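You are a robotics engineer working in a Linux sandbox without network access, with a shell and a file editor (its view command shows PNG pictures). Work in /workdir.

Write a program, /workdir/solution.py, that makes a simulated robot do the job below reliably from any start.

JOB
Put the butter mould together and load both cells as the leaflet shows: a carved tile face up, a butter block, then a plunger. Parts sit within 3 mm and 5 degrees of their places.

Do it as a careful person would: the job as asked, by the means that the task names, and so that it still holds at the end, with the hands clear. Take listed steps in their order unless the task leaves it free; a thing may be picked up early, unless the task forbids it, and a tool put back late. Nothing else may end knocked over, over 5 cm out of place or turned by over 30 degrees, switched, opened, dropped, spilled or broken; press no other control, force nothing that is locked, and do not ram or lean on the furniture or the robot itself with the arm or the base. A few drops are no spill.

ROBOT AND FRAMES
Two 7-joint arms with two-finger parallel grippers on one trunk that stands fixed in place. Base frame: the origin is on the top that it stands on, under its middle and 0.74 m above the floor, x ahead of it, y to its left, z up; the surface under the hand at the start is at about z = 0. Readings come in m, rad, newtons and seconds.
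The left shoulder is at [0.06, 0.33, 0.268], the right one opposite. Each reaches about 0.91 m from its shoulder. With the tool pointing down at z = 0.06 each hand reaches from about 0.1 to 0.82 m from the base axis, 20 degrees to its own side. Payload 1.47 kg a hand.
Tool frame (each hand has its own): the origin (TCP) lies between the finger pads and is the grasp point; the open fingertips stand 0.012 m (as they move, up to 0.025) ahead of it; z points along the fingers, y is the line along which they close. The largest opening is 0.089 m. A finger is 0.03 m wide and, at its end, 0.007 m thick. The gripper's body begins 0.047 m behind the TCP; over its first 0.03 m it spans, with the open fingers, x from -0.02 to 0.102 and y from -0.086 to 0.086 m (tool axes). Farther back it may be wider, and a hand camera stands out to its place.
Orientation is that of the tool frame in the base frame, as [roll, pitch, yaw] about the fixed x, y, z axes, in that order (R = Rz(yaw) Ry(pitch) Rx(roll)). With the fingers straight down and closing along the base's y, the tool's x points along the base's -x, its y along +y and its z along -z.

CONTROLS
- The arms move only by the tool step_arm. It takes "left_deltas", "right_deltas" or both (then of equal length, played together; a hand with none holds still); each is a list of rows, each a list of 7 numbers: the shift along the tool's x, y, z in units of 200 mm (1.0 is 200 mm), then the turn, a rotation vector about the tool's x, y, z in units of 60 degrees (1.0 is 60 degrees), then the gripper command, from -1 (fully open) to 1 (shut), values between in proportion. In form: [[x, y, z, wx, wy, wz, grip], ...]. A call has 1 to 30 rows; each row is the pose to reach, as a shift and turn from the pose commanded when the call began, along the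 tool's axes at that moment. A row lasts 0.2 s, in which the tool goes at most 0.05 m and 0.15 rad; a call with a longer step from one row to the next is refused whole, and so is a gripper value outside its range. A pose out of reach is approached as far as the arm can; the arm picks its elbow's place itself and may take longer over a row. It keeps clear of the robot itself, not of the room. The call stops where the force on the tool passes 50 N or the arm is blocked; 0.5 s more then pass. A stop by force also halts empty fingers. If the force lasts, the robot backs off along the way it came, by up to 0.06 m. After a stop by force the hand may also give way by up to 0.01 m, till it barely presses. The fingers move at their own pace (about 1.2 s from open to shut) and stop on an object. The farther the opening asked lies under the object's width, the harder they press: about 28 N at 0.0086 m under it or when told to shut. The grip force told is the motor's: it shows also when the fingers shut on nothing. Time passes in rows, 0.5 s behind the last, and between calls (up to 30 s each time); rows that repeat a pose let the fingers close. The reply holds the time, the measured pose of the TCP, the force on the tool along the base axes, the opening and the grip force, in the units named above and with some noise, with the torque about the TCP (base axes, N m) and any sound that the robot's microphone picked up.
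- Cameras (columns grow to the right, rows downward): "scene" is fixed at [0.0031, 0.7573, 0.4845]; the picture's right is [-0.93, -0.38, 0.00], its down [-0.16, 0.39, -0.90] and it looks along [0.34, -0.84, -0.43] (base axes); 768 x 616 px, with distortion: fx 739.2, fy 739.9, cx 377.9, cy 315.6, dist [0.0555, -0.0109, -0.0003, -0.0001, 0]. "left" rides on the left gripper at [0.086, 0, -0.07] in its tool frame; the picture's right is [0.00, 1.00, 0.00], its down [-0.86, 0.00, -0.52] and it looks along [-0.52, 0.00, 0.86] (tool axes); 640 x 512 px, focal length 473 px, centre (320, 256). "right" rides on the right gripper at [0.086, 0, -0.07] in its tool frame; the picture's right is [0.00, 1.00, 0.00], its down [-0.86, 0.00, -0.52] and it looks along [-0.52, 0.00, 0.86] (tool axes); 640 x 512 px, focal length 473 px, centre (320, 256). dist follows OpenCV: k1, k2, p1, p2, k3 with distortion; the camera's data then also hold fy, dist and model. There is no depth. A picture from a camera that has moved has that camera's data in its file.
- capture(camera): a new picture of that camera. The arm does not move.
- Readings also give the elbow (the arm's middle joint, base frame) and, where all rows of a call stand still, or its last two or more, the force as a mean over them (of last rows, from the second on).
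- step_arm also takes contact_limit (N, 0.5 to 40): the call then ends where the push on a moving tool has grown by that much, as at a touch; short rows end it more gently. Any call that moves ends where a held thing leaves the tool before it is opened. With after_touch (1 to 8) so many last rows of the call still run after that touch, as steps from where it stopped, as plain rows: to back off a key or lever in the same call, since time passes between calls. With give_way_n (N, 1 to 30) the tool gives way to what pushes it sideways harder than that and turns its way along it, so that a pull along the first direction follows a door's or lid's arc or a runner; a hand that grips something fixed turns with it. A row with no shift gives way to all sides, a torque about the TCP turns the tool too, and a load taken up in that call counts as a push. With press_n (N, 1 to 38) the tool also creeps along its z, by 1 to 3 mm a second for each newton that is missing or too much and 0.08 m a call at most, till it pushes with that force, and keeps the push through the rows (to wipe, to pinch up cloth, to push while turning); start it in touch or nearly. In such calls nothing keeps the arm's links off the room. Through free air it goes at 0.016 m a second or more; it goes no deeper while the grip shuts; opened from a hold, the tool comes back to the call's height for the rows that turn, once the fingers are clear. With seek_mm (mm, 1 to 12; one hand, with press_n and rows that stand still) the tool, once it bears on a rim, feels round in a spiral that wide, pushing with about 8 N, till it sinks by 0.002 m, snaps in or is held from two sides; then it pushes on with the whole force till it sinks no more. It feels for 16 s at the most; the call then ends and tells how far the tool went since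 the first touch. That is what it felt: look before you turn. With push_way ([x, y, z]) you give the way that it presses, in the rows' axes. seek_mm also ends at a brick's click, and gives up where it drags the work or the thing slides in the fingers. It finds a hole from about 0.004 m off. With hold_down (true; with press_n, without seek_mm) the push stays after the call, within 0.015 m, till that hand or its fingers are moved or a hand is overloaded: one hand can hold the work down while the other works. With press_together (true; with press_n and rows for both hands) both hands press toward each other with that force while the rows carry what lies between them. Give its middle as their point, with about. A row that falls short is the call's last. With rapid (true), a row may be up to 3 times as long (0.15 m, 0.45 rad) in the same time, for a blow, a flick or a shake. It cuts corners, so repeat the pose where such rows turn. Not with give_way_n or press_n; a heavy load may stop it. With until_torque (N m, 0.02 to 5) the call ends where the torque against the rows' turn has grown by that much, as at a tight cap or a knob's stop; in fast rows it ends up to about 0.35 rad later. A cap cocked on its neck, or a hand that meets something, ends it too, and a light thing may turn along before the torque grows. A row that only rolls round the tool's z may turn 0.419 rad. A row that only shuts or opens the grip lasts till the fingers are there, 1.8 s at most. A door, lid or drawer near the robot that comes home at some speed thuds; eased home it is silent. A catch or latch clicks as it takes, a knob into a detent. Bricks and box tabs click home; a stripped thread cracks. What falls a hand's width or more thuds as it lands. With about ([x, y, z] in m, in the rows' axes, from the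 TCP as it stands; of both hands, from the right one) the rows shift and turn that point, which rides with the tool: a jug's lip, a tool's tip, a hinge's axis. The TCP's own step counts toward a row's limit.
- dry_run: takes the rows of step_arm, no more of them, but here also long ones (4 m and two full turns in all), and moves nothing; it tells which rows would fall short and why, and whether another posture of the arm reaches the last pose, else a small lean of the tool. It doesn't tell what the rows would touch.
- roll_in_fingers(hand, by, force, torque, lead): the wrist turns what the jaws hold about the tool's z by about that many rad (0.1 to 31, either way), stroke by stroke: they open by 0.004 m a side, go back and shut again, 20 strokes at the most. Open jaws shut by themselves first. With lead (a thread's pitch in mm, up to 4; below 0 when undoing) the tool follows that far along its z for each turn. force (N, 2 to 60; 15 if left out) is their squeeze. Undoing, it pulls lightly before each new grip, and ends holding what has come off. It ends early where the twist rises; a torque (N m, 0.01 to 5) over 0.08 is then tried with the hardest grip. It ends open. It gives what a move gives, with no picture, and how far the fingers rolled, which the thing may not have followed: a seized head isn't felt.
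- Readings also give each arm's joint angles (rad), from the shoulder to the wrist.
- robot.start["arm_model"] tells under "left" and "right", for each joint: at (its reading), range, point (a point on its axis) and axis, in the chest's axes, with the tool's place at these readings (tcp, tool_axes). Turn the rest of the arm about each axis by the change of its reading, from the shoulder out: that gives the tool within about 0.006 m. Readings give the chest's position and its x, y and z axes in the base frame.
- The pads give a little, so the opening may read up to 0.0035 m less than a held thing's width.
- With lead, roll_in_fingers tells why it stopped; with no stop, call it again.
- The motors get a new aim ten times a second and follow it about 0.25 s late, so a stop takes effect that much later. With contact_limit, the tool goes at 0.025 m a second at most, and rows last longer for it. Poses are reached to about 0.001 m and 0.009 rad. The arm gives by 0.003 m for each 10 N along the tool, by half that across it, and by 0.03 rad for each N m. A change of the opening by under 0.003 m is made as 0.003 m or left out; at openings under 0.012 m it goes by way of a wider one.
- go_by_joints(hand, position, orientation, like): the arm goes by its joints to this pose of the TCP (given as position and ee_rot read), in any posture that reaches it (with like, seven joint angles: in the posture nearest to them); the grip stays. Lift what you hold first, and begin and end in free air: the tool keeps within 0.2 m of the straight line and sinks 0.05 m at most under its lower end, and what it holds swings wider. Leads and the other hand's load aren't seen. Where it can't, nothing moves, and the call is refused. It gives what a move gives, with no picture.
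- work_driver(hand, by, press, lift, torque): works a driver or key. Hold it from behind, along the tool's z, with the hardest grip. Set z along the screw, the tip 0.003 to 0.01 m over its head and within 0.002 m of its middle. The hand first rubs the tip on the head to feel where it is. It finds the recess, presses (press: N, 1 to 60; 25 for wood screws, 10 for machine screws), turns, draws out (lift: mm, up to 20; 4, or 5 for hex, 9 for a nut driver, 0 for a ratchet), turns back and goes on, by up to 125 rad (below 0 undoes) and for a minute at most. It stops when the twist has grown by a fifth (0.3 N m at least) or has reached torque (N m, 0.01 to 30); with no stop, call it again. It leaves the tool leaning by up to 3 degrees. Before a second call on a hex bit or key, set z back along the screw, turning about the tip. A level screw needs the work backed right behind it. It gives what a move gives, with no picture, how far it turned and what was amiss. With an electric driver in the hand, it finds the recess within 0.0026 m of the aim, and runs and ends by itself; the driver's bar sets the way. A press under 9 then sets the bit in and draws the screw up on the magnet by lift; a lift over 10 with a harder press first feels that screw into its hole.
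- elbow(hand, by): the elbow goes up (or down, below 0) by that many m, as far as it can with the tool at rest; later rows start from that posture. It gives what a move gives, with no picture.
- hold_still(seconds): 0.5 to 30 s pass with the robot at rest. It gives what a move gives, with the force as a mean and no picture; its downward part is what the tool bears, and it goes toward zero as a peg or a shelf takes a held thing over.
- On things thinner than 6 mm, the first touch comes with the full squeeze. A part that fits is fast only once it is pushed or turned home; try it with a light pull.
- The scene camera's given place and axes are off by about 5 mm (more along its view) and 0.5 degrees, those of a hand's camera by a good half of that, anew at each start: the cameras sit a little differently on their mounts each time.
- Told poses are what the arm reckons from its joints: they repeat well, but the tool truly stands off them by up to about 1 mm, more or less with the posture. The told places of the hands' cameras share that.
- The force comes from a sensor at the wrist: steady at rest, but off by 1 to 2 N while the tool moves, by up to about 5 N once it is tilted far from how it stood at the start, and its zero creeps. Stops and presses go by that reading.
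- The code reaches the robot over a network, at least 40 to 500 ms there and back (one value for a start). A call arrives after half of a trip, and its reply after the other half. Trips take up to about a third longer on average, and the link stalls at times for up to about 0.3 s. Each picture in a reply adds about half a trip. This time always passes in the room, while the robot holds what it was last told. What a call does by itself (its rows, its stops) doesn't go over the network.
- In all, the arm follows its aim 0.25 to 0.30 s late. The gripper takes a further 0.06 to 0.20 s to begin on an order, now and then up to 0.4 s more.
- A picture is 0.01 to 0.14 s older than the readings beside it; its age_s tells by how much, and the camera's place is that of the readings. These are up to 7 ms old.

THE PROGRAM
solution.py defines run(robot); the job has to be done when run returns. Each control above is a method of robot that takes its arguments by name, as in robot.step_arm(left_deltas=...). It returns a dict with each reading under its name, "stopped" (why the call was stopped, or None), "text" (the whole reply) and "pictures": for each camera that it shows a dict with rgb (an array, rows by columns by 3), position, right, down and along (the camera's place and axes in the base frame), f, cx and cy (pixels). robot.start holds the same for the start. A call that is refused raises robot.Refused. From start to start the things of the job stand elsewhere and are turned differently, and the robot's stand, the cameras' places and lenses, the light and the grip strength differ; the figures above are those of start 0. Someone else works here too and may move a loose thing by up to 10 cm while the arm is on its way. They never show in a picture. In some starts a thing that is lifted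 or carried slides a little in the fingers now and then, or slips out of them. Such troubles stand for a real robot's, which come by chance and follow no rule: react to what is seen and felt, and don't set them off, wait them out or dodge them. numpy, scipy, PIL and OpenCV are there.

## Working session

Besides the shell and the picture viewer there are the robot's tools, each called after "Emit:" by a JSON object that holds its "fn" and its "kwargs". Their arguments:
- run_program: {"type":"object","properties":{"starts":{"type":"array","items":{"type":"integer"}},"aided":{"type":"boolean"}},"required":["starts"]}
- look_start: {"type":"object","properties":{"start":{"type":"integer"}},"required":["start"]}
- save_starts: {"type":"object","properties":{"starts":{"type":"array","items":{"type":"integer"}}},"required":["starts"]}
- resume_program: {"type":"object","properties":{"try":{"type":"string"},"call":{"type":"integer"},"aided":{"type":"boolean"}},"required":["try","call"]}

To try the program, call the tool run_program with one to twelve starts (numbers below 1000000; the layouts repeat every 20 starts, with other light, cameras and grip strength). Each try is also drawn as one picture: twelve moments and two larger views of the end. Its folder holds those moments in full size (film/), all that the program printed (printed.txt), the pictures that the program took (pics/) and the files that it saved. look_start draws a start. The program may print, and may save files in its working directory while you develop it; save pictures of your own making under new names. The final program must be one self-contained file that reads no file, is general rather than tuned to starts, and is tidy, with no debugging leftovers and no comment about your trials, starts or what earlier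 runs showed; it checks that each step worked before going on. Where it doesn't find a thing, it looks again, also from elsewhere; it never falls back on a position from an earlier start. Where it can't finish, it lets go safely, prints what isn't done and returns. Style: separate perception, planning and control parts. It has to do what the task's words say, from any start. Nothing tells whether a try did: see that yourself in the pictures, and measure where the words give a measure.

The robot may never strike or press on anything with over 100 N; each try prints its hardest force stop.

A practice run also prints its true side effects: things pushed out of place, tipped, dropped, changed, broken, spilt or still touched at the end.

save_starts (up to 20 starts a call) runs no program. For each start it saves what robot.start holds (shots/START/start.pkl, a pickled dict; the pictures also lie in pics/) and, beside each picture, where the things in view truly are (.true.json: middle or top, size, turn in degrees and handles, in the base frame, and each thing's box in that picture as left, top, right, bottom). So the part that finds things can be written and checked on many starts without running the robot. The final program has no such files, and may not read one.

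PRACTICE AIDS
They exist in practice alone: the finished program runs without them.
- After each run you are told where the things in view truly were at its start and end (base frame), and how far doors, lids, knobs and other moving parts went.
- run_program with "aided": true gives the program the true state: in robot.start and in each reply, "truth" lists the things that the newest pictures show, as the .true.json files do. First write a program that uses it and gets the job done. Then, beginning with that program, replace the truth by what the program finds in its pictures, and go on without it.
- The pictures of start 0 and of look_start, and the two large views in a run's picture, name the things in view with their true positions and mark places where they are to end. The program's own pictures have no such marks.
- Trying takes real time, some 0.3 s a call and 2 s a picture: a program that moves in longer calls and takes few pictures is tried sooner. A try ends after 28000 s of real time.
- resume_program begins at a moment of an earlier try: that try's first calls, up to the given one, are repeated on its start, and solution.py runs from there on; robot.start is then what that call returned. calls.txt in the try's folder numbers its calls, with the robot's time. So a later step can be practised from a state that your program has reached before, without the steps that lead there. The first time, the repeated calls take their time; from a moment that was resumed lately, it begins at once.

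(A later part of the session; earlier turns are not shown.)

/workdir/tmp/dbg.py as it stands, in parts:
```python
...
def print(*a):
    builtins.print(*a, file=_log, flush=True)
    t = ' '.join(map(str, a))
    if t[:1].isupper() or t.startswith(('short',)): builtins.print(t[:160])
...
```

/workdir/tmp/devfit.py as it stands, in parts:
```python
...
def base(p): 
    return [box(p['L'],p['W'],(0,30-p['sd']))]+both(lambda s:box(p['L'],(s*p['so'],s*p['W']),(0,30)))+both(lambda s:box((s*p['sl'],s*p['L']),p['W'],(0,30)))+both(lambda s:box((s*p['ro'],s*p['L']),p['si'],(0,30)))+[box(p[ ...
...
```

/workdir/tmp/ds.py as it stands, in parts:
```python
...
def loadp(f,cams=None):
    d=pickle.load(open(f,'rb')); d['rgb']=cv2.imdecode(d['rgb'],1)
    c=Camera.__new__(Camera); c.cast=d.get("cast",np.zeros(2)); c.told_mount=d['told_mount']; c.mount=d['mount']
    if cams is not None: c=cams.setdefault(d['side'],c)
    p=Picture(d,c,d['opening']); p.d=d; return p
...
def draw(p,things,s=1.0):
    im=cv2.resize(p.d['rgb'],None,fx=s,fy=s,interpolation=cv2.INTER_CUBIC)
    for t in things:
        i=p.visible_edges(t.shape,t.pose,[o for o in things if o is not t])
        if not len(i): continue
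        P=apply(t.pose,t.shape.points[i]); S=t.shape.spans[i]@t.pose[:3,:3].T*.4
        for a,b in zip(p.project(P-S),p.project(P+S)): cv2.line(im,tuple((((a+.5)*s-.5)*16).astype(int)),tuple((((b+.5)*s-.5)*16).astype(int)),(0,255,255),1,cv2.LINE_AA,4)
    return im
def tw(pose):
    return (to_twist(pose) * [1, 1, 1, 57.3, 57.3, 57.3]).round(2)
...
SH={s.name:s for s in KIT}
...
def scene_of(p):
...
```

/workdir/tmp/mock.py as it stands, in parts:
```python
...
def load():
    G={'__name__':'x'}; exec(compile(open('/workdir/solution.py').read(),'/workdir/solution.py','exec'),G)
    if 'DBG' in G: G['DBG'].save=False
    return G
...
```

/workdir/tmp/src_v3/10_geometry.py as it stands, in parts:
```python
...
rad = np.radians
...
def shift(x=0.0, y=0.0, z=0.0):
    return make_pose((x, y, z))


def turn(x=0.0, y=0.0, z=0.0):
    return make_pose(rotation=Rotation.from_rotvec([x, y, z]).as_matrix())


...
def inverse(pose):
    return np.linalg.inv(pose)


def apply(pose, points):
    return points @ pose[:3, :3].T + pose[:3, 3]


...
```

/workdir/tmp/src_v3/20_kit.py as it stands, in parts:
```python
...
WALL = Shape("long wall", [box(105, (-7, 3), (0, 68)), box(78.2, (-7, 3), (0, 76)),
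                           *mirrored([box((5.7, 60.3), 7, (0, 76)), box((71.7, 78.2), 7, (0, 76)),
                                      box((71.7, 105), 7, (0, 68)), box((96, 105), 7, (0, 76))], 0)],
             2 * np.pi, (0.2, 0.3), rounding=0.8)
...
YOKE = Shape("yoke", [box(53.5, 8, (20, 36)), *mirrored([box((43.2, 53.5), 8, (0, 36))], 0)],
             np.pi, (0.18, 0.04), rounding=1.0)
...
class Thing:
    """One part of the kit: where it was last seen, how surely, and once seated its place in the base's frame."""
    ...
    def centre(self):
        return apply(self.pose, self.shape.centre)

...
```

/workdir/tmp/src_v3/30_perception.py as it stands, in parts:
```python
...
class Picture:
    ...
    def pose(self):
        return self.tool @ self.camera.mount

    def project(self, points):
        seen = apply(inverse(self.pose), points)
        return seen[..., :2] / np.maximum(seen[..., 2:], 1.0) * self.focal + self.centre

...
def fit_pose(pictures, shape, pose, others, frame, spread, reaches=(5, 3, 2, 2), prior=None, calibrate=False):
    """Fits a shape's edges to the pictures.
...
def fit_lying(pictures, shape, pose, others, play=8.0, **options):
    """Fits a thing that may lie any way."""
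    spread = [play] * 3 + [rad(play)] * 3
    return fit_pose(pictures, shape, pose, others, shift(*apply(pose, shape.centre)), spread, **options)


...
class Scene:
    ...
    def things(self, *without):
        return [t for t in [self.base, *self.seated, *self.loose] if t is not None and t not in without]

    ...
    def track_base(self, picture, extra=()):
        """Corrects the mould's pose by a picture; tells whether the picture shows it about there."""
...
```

View /workdir/tmp/m1.png

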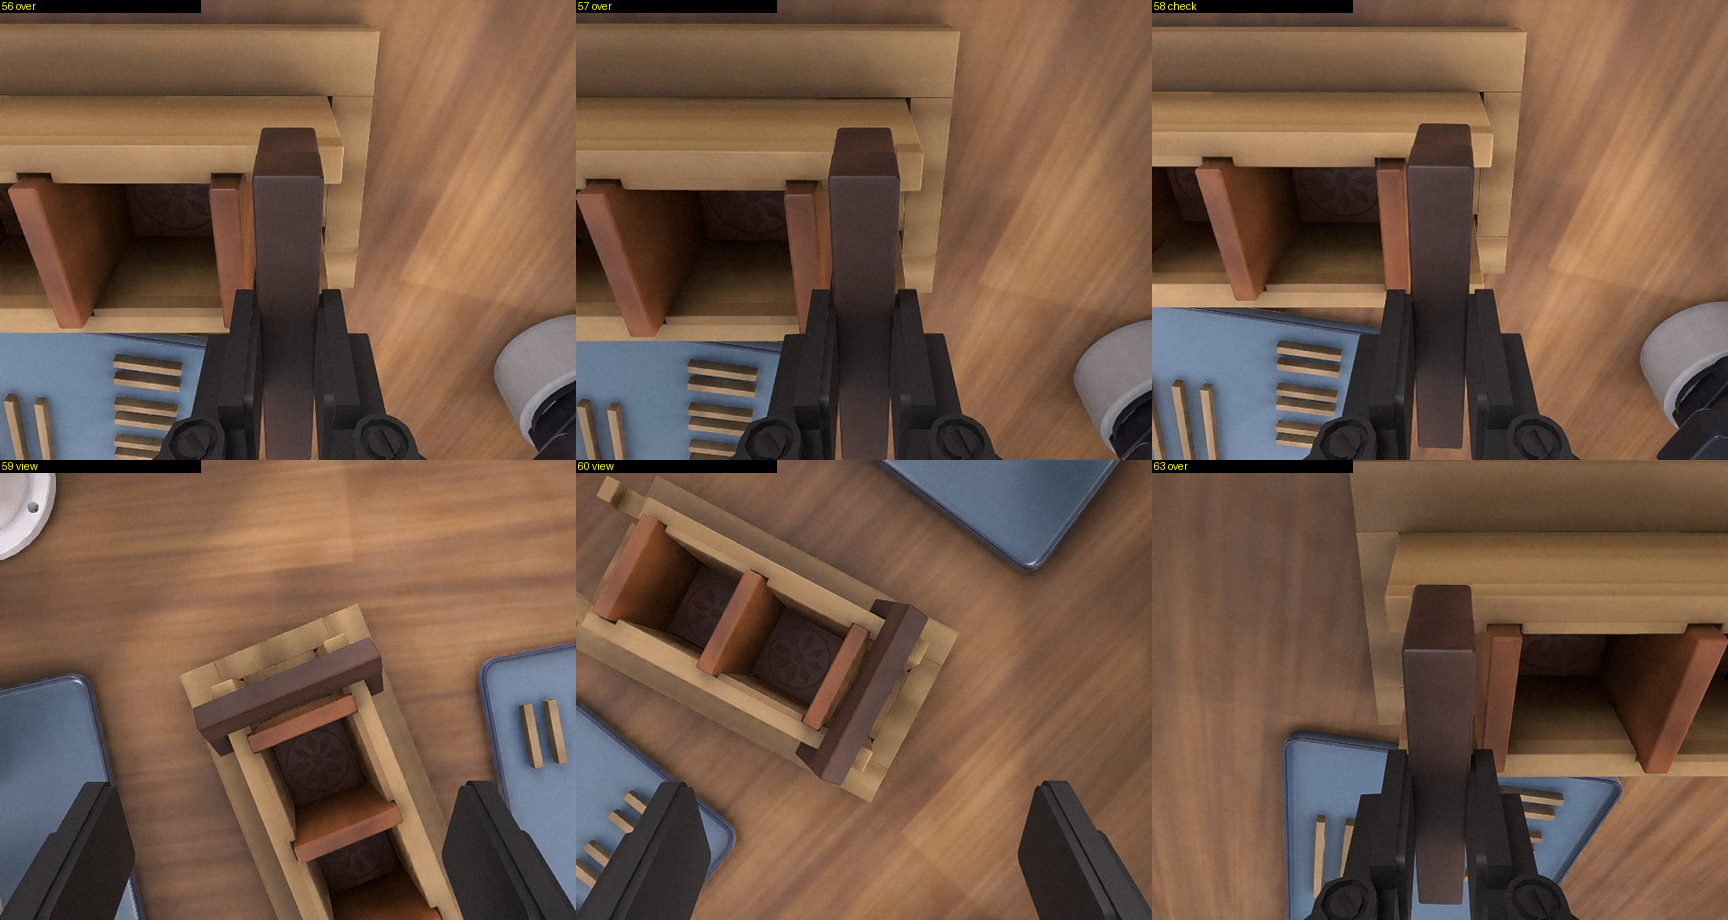

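```bash
cd /workdir; cat > tmp/t26.py <<'E'
import sys; sys.path.insert(0,'/workdir/tmp')
from ds import *
run=sys.argv[1]
for n in sys.argv[2:]:
    p=loadp(f'/workdir/runs/{run}/p{int(n):03d}.pkl'); s=scene_of(p)
    for t in [t for t in s.seated if t.shape is YOKE]:
        out=[]
        for z,pitch in ((0,0),(4,0),(8,0),(4,6),(4,-6)):
            st=t.pose@shift(z=z+20)@turn(y=rad(pitch))@shift(z=-20)
            f=fit_pose([p],YOKE,st,s.things(t),t.pose,[2,2,2,rad(2),rad(2),rad(3)],(10,7,5,3,2))
            out.append((round(f.support,2),f.count,tw(inverse(s.base.pose@t.place)@f.pose).tolist()))
        print(n,p.d['tag'],t.place[0,3],max(out),'|',out[0][0])
E
python3 tmp/t26.py 032_start223 58 59 60 $(ls runs/032_start223/p*.pkl | sed 's/.*p0*\([0-9]*\).pkl/\1/' | tail -1) 2>&1 | tail; ls runs/032_start223/*.pkl runs/032_start223/pics | tail -5
```

```text
58 check -87.1 (0.3, 66, [0.33, 1.65, 4.42, -6.51, -1.4, -179.49]) | 0.29
59 view -87.1 (0.51, 60, [-0.55, 1.51, 5.21, 0.49, -1.4, -179.98]) | 0.48
60 view -87.1 (0.31, 102, [-1.95, 1.82, 4.64, -9.33, -2.17, -179.33]) | 0.29
110 view -87.1 (1.0, 90, [-0.52, -0.65, -0.16, 0.29, -1.22, 179.88]) | 1.0
110 view 87.1 (1.0, 91, [-0.8, -0.65, 2.19, -0.7, 1.57, 180.0]) | 1.0
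602_right.png
612_right.json
612_right.png
615_right.json
615_right.png
```

```bash
cd /workdir; cat > tmp/t27.py <<'E'
import sys; sys.path.insert(0,'/workdir/tmp')
from ds import *
run=sys.argv[1]
ps=[loadp(f'/workdir/runs/{run}/p{int(n):03d}.pkl') for n in sys.argv[2:]]; s=scene_of(ps[-1])
t=[t for t in s.seated if t.shape is YOKE][0]; out=[]
for z,pitch,roll,y in itertools.product((0,4,8,12),(-6,0,6),(-10,0,10),(-3,0,3)):
    st=t.pose@shift(y=y,z=z+20)@turn(y=rad(pitch),x=rad(roll))@shift(z=-20)
    f=fit_lying(ps,YOKE,st,s.things(t),reaches=(8,6,4,3,2))
    out.append((round(f.support,2),f.count,tw(inverse(t.pose@shift(z=20))@f.pose@shift(z=20)).tolist(),f.pose))
out.sort(key=lambda o:-o[0])
for o in out[:5]: print(o[:3])
ims=[]
for p in ps:
    c=p.project(t.centre[None])[0].astype(int); im=draw(p,[Thing(YOKE,out[0][3])],3); im0=cv2.resize(p.d['rgb'],None,fx=3,fy=3,interpolation=cv2.INTER_CUBIC)
    x0,y0=max(0,3*c[0]-380),max(0,3*c[1]-380); x0=min(x0,1920-760); y0=min(y0,1536-760)
    ims.append(im[y0:y0+760,x0:x0+760])
Image.fromarray(np.hstack(ims)).save('/workdir/tmp/m1.png')
E
python3 tmp/t27.py 032_start223 59 60
```

```text
(0.76, 202, [0.31, 4.76, 4.78, 33.9, 0.13, -0.07])
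(0.74, 202, [0.32, 4.77, 4.75, 33.91, 0.12, -0.08])
(0.74, 159, [-0.93, -6.1, 1.62, -1.18, 7.16, 0.03])
(0.73, 186, [-0.06, 4.77, 3.08, 34.09, 0.56, -0.16])
(0.72, 116, [-1.23, -5.48, 9.5, 1.99, -6.86, 0.0])
```

View /workdir/tmp/m1.png

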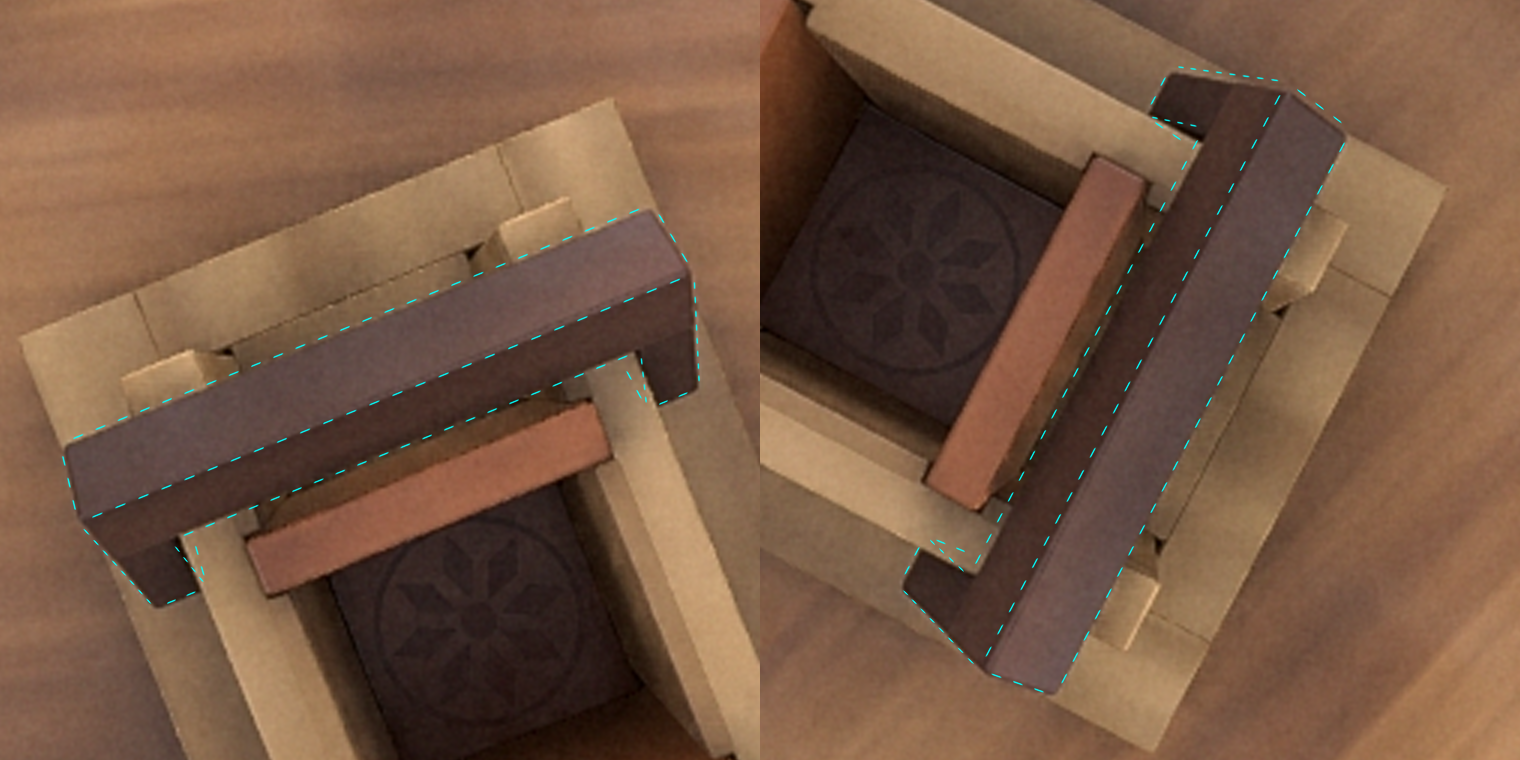

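```bash
cd /workdir; python3 - <<'E'
import glob,pickle
for r in sorted(glob.glob('runs/032_*')):
    out=[];prev=None
    for f in sorted(glob.glob(r+'/p*.pkl')):
        d=pickle.load(open(f,'rb'))
        if d['tag']=='check' and prev and prev['load'] and prev['load'][0]=='yoke': out.append((f[-7:-4],round(prev['opening'],1),round(d['opening'],1)))
        prev=d
    print(r,out)
E
awk '/^yoke/{f=1} f' runs/032_start223/log.txt | grep -vE 'held|wall|base|settled' | cut -c1-180 | sed -n 12,70p
```

```text
runs/032_start220 [('051', 16.0, 16.7), ('056', 16.0, 17.9)]
runs/032_start221 [('048', 16.0, 16.7), ('052', 16.0, 18.0)]
runs/032_start222 [('055', 16.0, 17.5), ('059', 16.0, 17.5)]
runs/032_start223 [('058', 16.1, 16.1), ('086', 16.1, 17.6)]
runs/032_start224 [('054', 15.9, 17.8), ('058', 15.9, 16.6)]
runs/032_start226 [('060', 16.0, 18.0), ('065', 16.0, 18.0)]
runs/032_start227 [('108', 16.0, 16.8), ('155', 16.0, 17.5)]
runs/032_start228 [('056', 16.1, 17.5), ('060', 16.1, 16.8)]
runs/032_start229 [('071', 15.9, 17.7), ('075', 15.9, 17.7)]
runs/032_start232 [('054', 16.1, 18.0), ('063', 16.1, 18.0)]
runs/032_start233 [('062', 16.0, 17.7), ('070', 16.0, 16.7)]
runs/032_start235 [('058', 16.0, 17.5), ('062', 16.0, 18.0)]
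   down [ 0.26  0.11  0.27 -0.    0.    0.03] [0.96] 74
   shut 16.1 28.1 [-0.6  0.3  0. ] [-0.17 -0.42 -0.04  0.22  0.04  0.19] [-0.473, -0.442, 0.674, 2.944, 0.452, 0.71, -0.152]
   down to [ 0.8  -0.17  7.25 -0.1  -0.49 -0.12] [-1.6  0.3  2.3] [-0.06, -0.1, -0.03]
   down to [ 0.69 -0.6   7.1  -0.12 -0.12 -0.05] [-2.3  0.   3. ] [-0.11, -0.09, -0.06]
   down to [ 0.13 -1.16  7.09 -0.14  0.03 -0.2 ] [-1.4 -0.3  1.8] [-0.03, 0.0, -0.04]
   down to [ 0.83 -0.66  7.89 -0.15 -0.04 -0.03] [-1.6 -0.1  2.9] [-0.02, -0.03, -0.01]
   down to [ 0.81 -0.39  7.38 -0.05  0.01 -0.22] [-1.2 -0.5  2.2] [0.08, 0.0, 0.02]
   down to [ 0.49 -0.53  6.2  -0.06 -0.02 -0.1 ] [-0.7 -0.6 -0.4] [0.04, 0.0, -0.02]
   down to [ 0.98 -0.64  7.82 -0.06 -0.02 -0.21] [-1.8 -0.7  2.8] [0.12, -0.06, 0.01]
   stopped: stopped in row 5 (left hand): the force on the tool changed by as much as was asked; the comman [418.2 -60.1 137.2] [-1.8 -0.5 -0.8] 16.1
   down to [ 0.92 -0.46 19.5  -0.18 -0.07  0.23] [-1.8 -0.5 -0.8] [0.04, -0.05, 0.05]
   stopped: stopped in row 6 (left hand): the force on the tool changed by as much as was asked; the comman [419.3 -56.1 127. ] [-0.8  0.1  0.6] 16.1
   down to [-0.19  0.69  9.79 -0.26 -0.02 -0.05] [-0.8  0.1  0.6] [-0.05, -0.08, -0.01]
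   down to [ 1.45 -1.02  7.09 -0.15 -0.41 -0.1 ] [-1.8 -0.4  2.3] [-0.05, -0.1, -0.03]
   down to [ 0.04 -0.04  5.94 -0.02  0.11 -0.05] [-0.3  0.2 -0.4] [-0.03, -0.05, 0.0]
Trying again: the yoke does not go in
   stopped: stopped in row 11 (left hand): the force on the tool changed by as much as was asked; the comma [297.8 307.2  54.8] [-0.7 -0.2  0.2] 16.1
loose [('nger', [423, -482, 2], 1.0), ('nger', [313, -494, 2], 1.0), ('lock', [303, -399, 1], 0.93), ('lock', [413, -387, 1], 0.91), ('yoke', [295, 306, 5], 0.8)]
fallen [('yoke', [295, 306, 23], 0, 0.8)]
yoke left at 671.6 picture 77 cost 0.8 lean 0 wrist 191 r 236 width 16 True
   hover [ 0.86  1.52 -1.11 -0.    0.   -0.1 ] [0.99] 74
   down [ 0.34  0.28 -0.45  0.    0.    0.05] [0.97] 68
   shut 16.1 25.1 [-0.4 -0.2  0.1] [-0.62  0.86 -0.43  0.18 -0.11 -0.11] [-0.445, -0.552, 0.74, 3.026, 0.62, 0.639, -0.222]
   down to [ 1.43 -1.26  8.31 -0.1  -0.09 -0.26] [-2.   0.8  2.7] [-0.11, -0.05, -0.03]
   down to [ 0.67 -1.34  6.21 -0.1   0.01 -0.07] [-3.   0.9  2.7] [0.01, -0.04, -0.01]
   stopped: stopped in row 7 (left hand): the force on the tool changed by as much as was asked; the comman [416.5 -56.  124.3] [-2.6  0.   0.8] 16.1
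   down to [ 0.39 -0.86  7.57 -0.09  0.21  0.02] [-2.6  0.   0.8] [0.18, 0.03, 0.07]
   stopped: stopped in row 7 (left hand): the force on the tool changed by as much as was asked; the comman [416.4 -54.3 124.8] [-2.4  0.1  0.4] 16.1
   down to [ 0.43 -1.1   7.83  0.03 -0.06  0.18] [-2.4  0.1  0.4] [0.01, 0.03, 0.09]
   down to [ 0.63 -0.89  6.5   0.05 -0.12  0.19] [-2.1 -0.4  2.3] [-0.06, -0.06, -0.04]
   down to [-0.19 -0.64  5.12  0.06  0.12 -0.08] [-0.8 -0.3 -0.7] [0.02, -0.01, 0.0]
   check [-0.1   0.47 -0.02 -0.73  0.5  -0.18] 0.92 77 0.7 0.9
butter block right at 150.2 picture 86 cost 0.6 lean 0 wrist 167 r 357 width 50 True
   hover [-1.75  0.1   0.49 -0.    0.   -0.13] [1.0] 58
   down [-0.41 -0.04  0.68 -0.    0.    0.06] [0.98] 60
   shut 47.5 6.0 [ 0.4 -0.1  0.2] [0.77 0.52 0.79 0.09 0.12 0.19] [-0.023, -0.012, -0.141, 2.66, 0.0, 0.492, -0.216]
   down to [-0.19  0.2  31.79 -0.03 -0.12  0.1 ] [ 0.4  0.1 -1.3] [-0.02, 0.06, 0.0]
butter block right at 814.6 picture 89 cost 0.5 lean 0 wrist 154 r 253 width 50 True
   hover [-1.37  0.46  0.67 -0.    0.    0.2 ] [1.0] 58
   down [-0.22  0.12  0.7  -0.    0.    0.02] [1.0] 60
   shut 48.0 4.2 [0.6 0.3 0.6] [ 0.02  0.03  0.15 -0.21 -0.11  0.1 ] [-0.077, -0.382, -0.258, 3.009, -0.204, 0.513, -0.314]
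   down to [ 0.13 -0.08 32.7   0.28  0.22 -0.14] [ 0.2  0.1 -1.2] [-0.02, 0.04, 0.0]
   butter [ 0.87  2.5   0.01 24.38] 0.28 12
   stopped: stopped in row 11 (right hand): the force on the tool changed by as much as was asked; the comm [300.  -86.8 106.8] [0.4 0.  0. ] 15.6
   butter [ 0.03  0.4  -0.   24.42] 0.48 12
   butter [ 0.8   2.5  -0.   24.32] 0.19 12
   stopped: stopped in row 11 (right hand): the force on the tool changed by as much as was asked; the comm [363.3 -69.1 106.4] [0.3 0.  0.4] 15.6
   butter [-0.87 -0.17  0.01 24.38] 0.38 12
plunger right at 889.8 picture 96 cost 0.5 lean 0 wrist 151 r 393 width 28 True
   hover [-1.21  0.39  0.49 -0.    0.    0.13] [1.0] 41
   down [-0.09  0.09  0.22  0.    0.    0.1 ] [1.0] 32
   shut 27.9 23.3 [ 0.4 -0.3 -0.1] [ 0.33  0.45  0.01  0.21  0.   -0.07] [-0.073, 0.072, -0.321, 2.525, 0.049, 0.55, -0.546]
   down to [ 1.32  0.54  0.52  0.16  0.18 -0.09] [0.7 0.2 0.4] [0.06, 0.1, -0.01]
   check [ 1.39 -0.05 -0.84 -0.11 -0.15 -0.02] 1.0 25 1.6 0.2
plunger right at 930.0 picture 100 cost 0.4 lean 0 wrist 136 r 302 width 28 True
   hover [ 3.07 -0.39 -0.07 -0.   -0.   -0.25] [0.07] 41
Trying again: the plunger is not where it was seen
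loose [('nger', [370, -467, 2], 0.98)]
   fallen? 3 1 [ 370. -467.   28.] 1 0.97 0.97 187
```

```bash
cd /workdir; python3 - <<'E'
import glob,pickle,sys
sys.path.insert(0,'tmp')
from ds import *
for r in sorted(glob.glob('runs/032_*')):
    out=[];prev=None;seq=[]
    for f in sorted(glob.glob(r+'/p*.pkl')):
        d=pickle.load(open(f,'rb'))
        if d['tag']=='over' and d['load'] and d['side']=='left': seq.append((d['load'][0][:4],round(apply(d['load'][1],SH[d['load'][0]].centre*[1,1,1.6])[1],1)))
    L=open(r+'/log.txt').read().split('\n'); cur=None; o=[]
    for l in L:
        if ' left at ' in l or ' right at ' in l: cur=l.split()[0] if ' left at ' in l else None; o.append([cur]) if cur else None
        if cur and l.strip().startswith('held') and l.strip().endswith('*'):
            v=l.split('[')[1].split(']')[0].split(); o[-1].append((float(v[1]),float(v[2])))
    print(r[-3:],' | '.join(f"{x[0][:4]} y{x[1][0]:+.1f} z{x[1][1]:+.1f}"+(f" sum{sum(a for a,b in x[1:]):+.1f}" if len(x)>2 else '') for x in o if len(x)>1))
E
```

```text
220 long y-1.2 z+0.1 sum-1.4 | long y-1.3 z+0.1 | cros y-1.2 z-0.8 | cros y-1.1 z-0.6 | cros y-1.1 z-0.6 sum-1.1 | yoke y-1.2 z+0.3 | yoke y-1.3 z-0.2 sum-1.4
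221 long y-1.0 z-0.2 | long y-1.1 z+0.1 | cros y-1.0 z-0.4 | cros y-0.9 z-0.7 | cros y-0.9 z-0.4 | yoke y-1.0 z-0.3 | yoke y-0.9 z-0.8
222 long y+0.7 z-0.3 | long y+0.6 z-0.2 | cros y+0.6 z+6.5 | cros y+0.6 z+0.5 | cros y+0.6 z-0.2 | yoke y+0.5 z+7.0 | yoke y+0.5 z-0.1
223 long y+1.4 z-0.0 sum+1.5 | long y+1.4 z-0.6 | cros y+1.1 z-0.9 sum+1.4 | cros y+1.2 z-0.9 sum+1.3 | cros y+1.1 z-0.6 sum+1.3 | yoke y+0.7 z-5.7 sum+1.3 | yoke y+1.0 z-1.4 sum+1.5 | yoke y+1.1 z-2.9 sum+1.5
224 long y-1.1 z-0.0 sum-1.1 | long y-0.9 z-0.2 sum-1.1 | cros y-0.9 z-0.8 | cros y-0.9 z-0.1 | cros y-0.9 z-0.7 | yoke y-0.9 z+0.3 | yoke y-1.0 z+0.4
226 long y-1.2 z-0.3 sum-1.3 | long y-1.2 z-0.2 sum-1.4 | cros y-1.1 z-0.7 | cros y-1.1 z-0.0 sum-1.2 | cros y-1.1 z+7.0 | yoke y-1.2 z-0.7 | yoke y-1.2 z-0.5 sum-1.2
227 long y-0.6 z-1.5 | long y-0.6 z-0.5 | cros y-0.5 z-0.6 | cros y-0.6 z-0.0 | cros y-0.6 z-2.3 | yoke y-0.6 z-1.3 sum-0.7 | yoke y-0.6 z-1.5 sum-0.7 | yoke y-0.6 z-1.4 sum-0.7 | yoke y-0.6 z-1.5 sum-0.6 | yoke y-0.6 z-1.2 sum-0.7 | yoke y-0.6 z-1.4 sum-0.7 | yoke y-0.6 z-1.5 sum-0.7
228 long y-1.0 z+13.8 sum-0.9 | long y-1.0 z+0.2 sum-1.2 | cros y-0.9 z+0.4 | cros y-1.0 z+3.2 | cros y-0.9 z+0.5 | yoke y-0.8 z+8.2 | yoke y-1.0 z+8.3
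229 long y-0.2 z+0.0 | long y-0.3 z-0.2 sum-0.3 | cros y-0.3 z+1.1 | cros y-0.3 z+1.4 | cros y-0.3 z+1.2 | yoke y-0.3 z+0.7 sum-0.4 | yoke y-0.3 z+1.0 sum-0.3 | yoke y-0.4 z-0.2
232 long y-0.6 z+0.1 sum-0.7 | long y-0.6 z+0.2 sum-0.6 | cros y-0.6 z-0.4 | cros y-0.6 z-0.1 | cros y-0.5 z-0.0 | yoke y-0.6 z-0.8 sum-0.6 | yoke y-0.6 z-0.8 sum-0.6
233 long y+0.3 z-0.3 sum+0.3 | long y+0.2 z-0.5 | cros y+0.3 z-0.6 sum+0.3 | cros y+0.3 z-0.4 sum+0.3 | cros y+0.3 z-3.5 sum+0.3 | yoke y+0.3 z-0.4 sum+0.4 | yoke y+0.2 z-1.2 sum+0.3
235 long y+1.0 z+0.3 | long y+1.1 z-0.4 | cros y+0.9 z-1.1 | cros y+0.9 z+0.0 | cros y+0.9 z+0.0 | yoke y+0.9 z-0.2 sum+0.9 | yoke y+0.9 z-0.7
```

```bash
cd /workdir; cat tmp/sub.py; cat > tmp/t28.py <<'E'
import sys; sys.path.insert(0,'/workdir/tmp')
from ds import *
from multiprocessing import Pool
def one(f):
    d=pickle.load(open(f,'rb'))
    if d['side']!='left' or d['tag'] not in('over','check','view') or 'things' not in d: return
    if sum(n=='long wall' and s for n,_,s in d['things'])==0: return
    p=loadp(f); s=scene_of(p); ex=[Thing(SH[d['load'][0]],p.tool@d['load'][1])] if d['load'] else []
    import io,contextlib
    with contextlib.redirect_stdout(io.StringIO()):
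        if not s.track_base(p,ex): return
    out=[]
    for w in [t for t in s.seated if t.shape is WALL]:
        prior=s.base.pose@w.place; sp=[0.9,0.4,0.15,rad(0.4),rad(0.03),rad(0.2)]
        up=fit_pose([p],WALL,prior,s.things(w)+ex,prior,sp,(5,3,2,2))
        fits=[fit_pose([p],WALL,prior@turn(x=rad(r)),s.things(w)+ex,prior,[0.9,0.4,0.3,rad(1),rad(0.03),rad(0.2)],(5,3,2,2)) for r in (2.5,4.5,-2.5,-4.5)]
        b=max(fits,key=lambda f:f.support)
        out.append((f[14:],d['tag'],round(up.support,2),up.count,round(b.support,2),b.count,tw(inverse(prior)@b.pose).tolist()))
    return out
if __name__=='__main__':
    with Pool(8) as P: R=[o for r in P.map(one,sorted(glob.glob('runs/032_*/p*.pkl'))) if r for o in r]
    print(len(R))
    for o in R:
        if o[4]>o[2]+0.1 and abs(o[6][3])>1.2: print(o)
E
nproc; time python3 tmp/t28.py
```

```text
def sub(f,a,b):
    f='/workdir/src/'+{'g':'10_geometry','k':'20_kit','p':'30_perception','l':'40_planning','c':'50_control','j':'60_job'}[f]+'.py'
    s=open(f).read(); assert s.count(a)==1,(f,a,s.count(a)); open(f,'w').write(s.replace(a,b))
def between(f,a,b,new):
    f='/workdir/src/'+{'g':'10_geometry','k':'20_kit','p':'30_perception','l':'40_planning','c':'50_control','j':'60_job'}[f]+'.py'
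    s=open(f).read(); assert s.count(a)==1,(a,s.count(a)); i=s.index(a); j=s.index(b,i+1) if b else len(s); open(f,'w').write(s[:i]+new+s[j:])
2
644
('227/p085.pkl', 'over', 0.62, 54, 1.0, 39, [-0.05, -0.19, 0.16, -1.28, -0.0, 0.02])
('229/p045.pkl', 'check', 0.19, 91, 0.97, 94, [0.09, -0.07, 0.05, 5.65, 0.0, 0.02])
('229/p048.pkl', 'over', 0.25, 59, 0.95, 66, [-0.05, -0.13, -0.04, 5.5, -0.0, -0.1])
('229/p049.pkl', 'over', 0.28, 63, 0.92, 69, [0.27, -0.12, -0.02, 5.66, -0.0, -0.08])
('229/p050.pkl', 'over', 0.21, 63, 0.95, 68, [0.27, -0.16, 0.0, 5.89, -0.0, -0.06])
('229/p051.pkl', 'over', 0.25, 59, 0.91, 66, [0.35, -0.14, -0.01, 5.74, -0.0, -0.09])
('229/p052.pkl', 'over', 0.24, 59, 0.93, 67, [0.34, -0.13, -0.07, 5.74, 0.0, -0.01])
('229/p053.pkl', 'over', 0.26, 63, 0.89, 66, [0.4, -0.14, 0.0, 5.63, -0.0, -0.05])
('229/p054.pkl', 'over', 0.2, 59, 0.95, 63, [0.1, -0.11, -0.08, 5.54, 0.0, 0.04])
('229/p055.pkl', 'over', 0.21, 59, 0.95, 62, [0.16, -0.15, -0.07, 5.84, -0.0, -0.11])
('229/p056.pkl', 'over', 0.23, 57, 0.99, 58, [0.31, -0.17, -0.08, 5.75, 0.0, -0.03])
('229/p057.pkl', 'over', 0.36, 53, 1.0, 58, [0.31, -0.15, -0.1, 5.73, 0.0, -0.04])
('229/p058.pkl', 'over', 0.21, 57, 0.98, 58, [0.29, -0.1, -0.13, 5.51, 0.0, -0.04])
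('229/p059.pkl', 'view', 0.43, 150, 0.93, 159, [-0.15, -0.1, 0.05, 6.41, 0.0, 0.02])
('229/p060.pkl', 'view', 0.36, 145, 0.89, 191, [0.04, -0.12, 0.04, 6.45, 0.0, 0.03])
('229/p061.pkl', 'view', 0.54, 99, 0.86, 112, [-0.69, -0.21, 0.05, 5.85, -0.01, -0.17])
('229/p062.pkl', 'view', 0.27, 148, 0.96, 155, [-0.4, 0.1, -0.1, 5.25, -0.01, -0.34])
('229/p065.pkl', 'over', 0.24, 63, 0.95, 66, [-0.1, -0.12, 0.03, 5.75, 0.0, -0.06])
('229/p066.pkl', 'over', 0.27, 61, 0.93, 67, [-0.02, -0.07, 0.01, 5.45, 0.0, -0.04])
('229/p067.pkl', 'over', 0.27, 63, 0.96, 69, [-0.06, -0.11, 0.09, 5.37, 0.0, -0.02])
('229/p068.pkl', 'over', 0.25, 63, 0.94, 67, [-0.12, -0.05, 0.08, 5.12, -0.0, -0.1])
('229/p069.pkl', 'over', 0.23, 63, 0.98, 66, [-0.04, 0.0, 0.09, 4.92, 0.0, 0.01])
('229/p070.pkl', 'over', 0.24, 63, 0.97, 66, [0.01, 0.04, 0.12, 4.47, 0.0, -0.02])
real	0m50.905s
user	1m28.491s
sys	0m1.431s
```

```bash
cd /workdir; python3 - <<'E'
import glob
# how often is a released part left unconfirmed?
for r in sorted(glob.glob('runs/0[23]*/log.txt')):
    L=open(r).read().split('\n'); cur=None; ch=[]
    def flush():
        if cur and ch and not cur.startswith('butter') and not any(s>0.65 and n>12 and d<3 and a<5 for s,n,d,a in ch[:3]): print(r[5:-8],cur,ch[:3])
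    for l in L:
        if ' left at ' in l or ' right at ' in l: flush(); cur=l[:30]; ch=[]
        if l.startswith('   check'):
            v=l.split(']')[1].split()
            if len(v)==4: ch.append(tuple(map(float,v)))
    flush()
E
```

```text
032_start223 yoke left at 462.4 picture 53  [(0.29, 69.0, 3.5, 1.6), (0.49, 60.0, 2.7, 1.0), (0.31, 101.0, 2.5, 1.0)]
```

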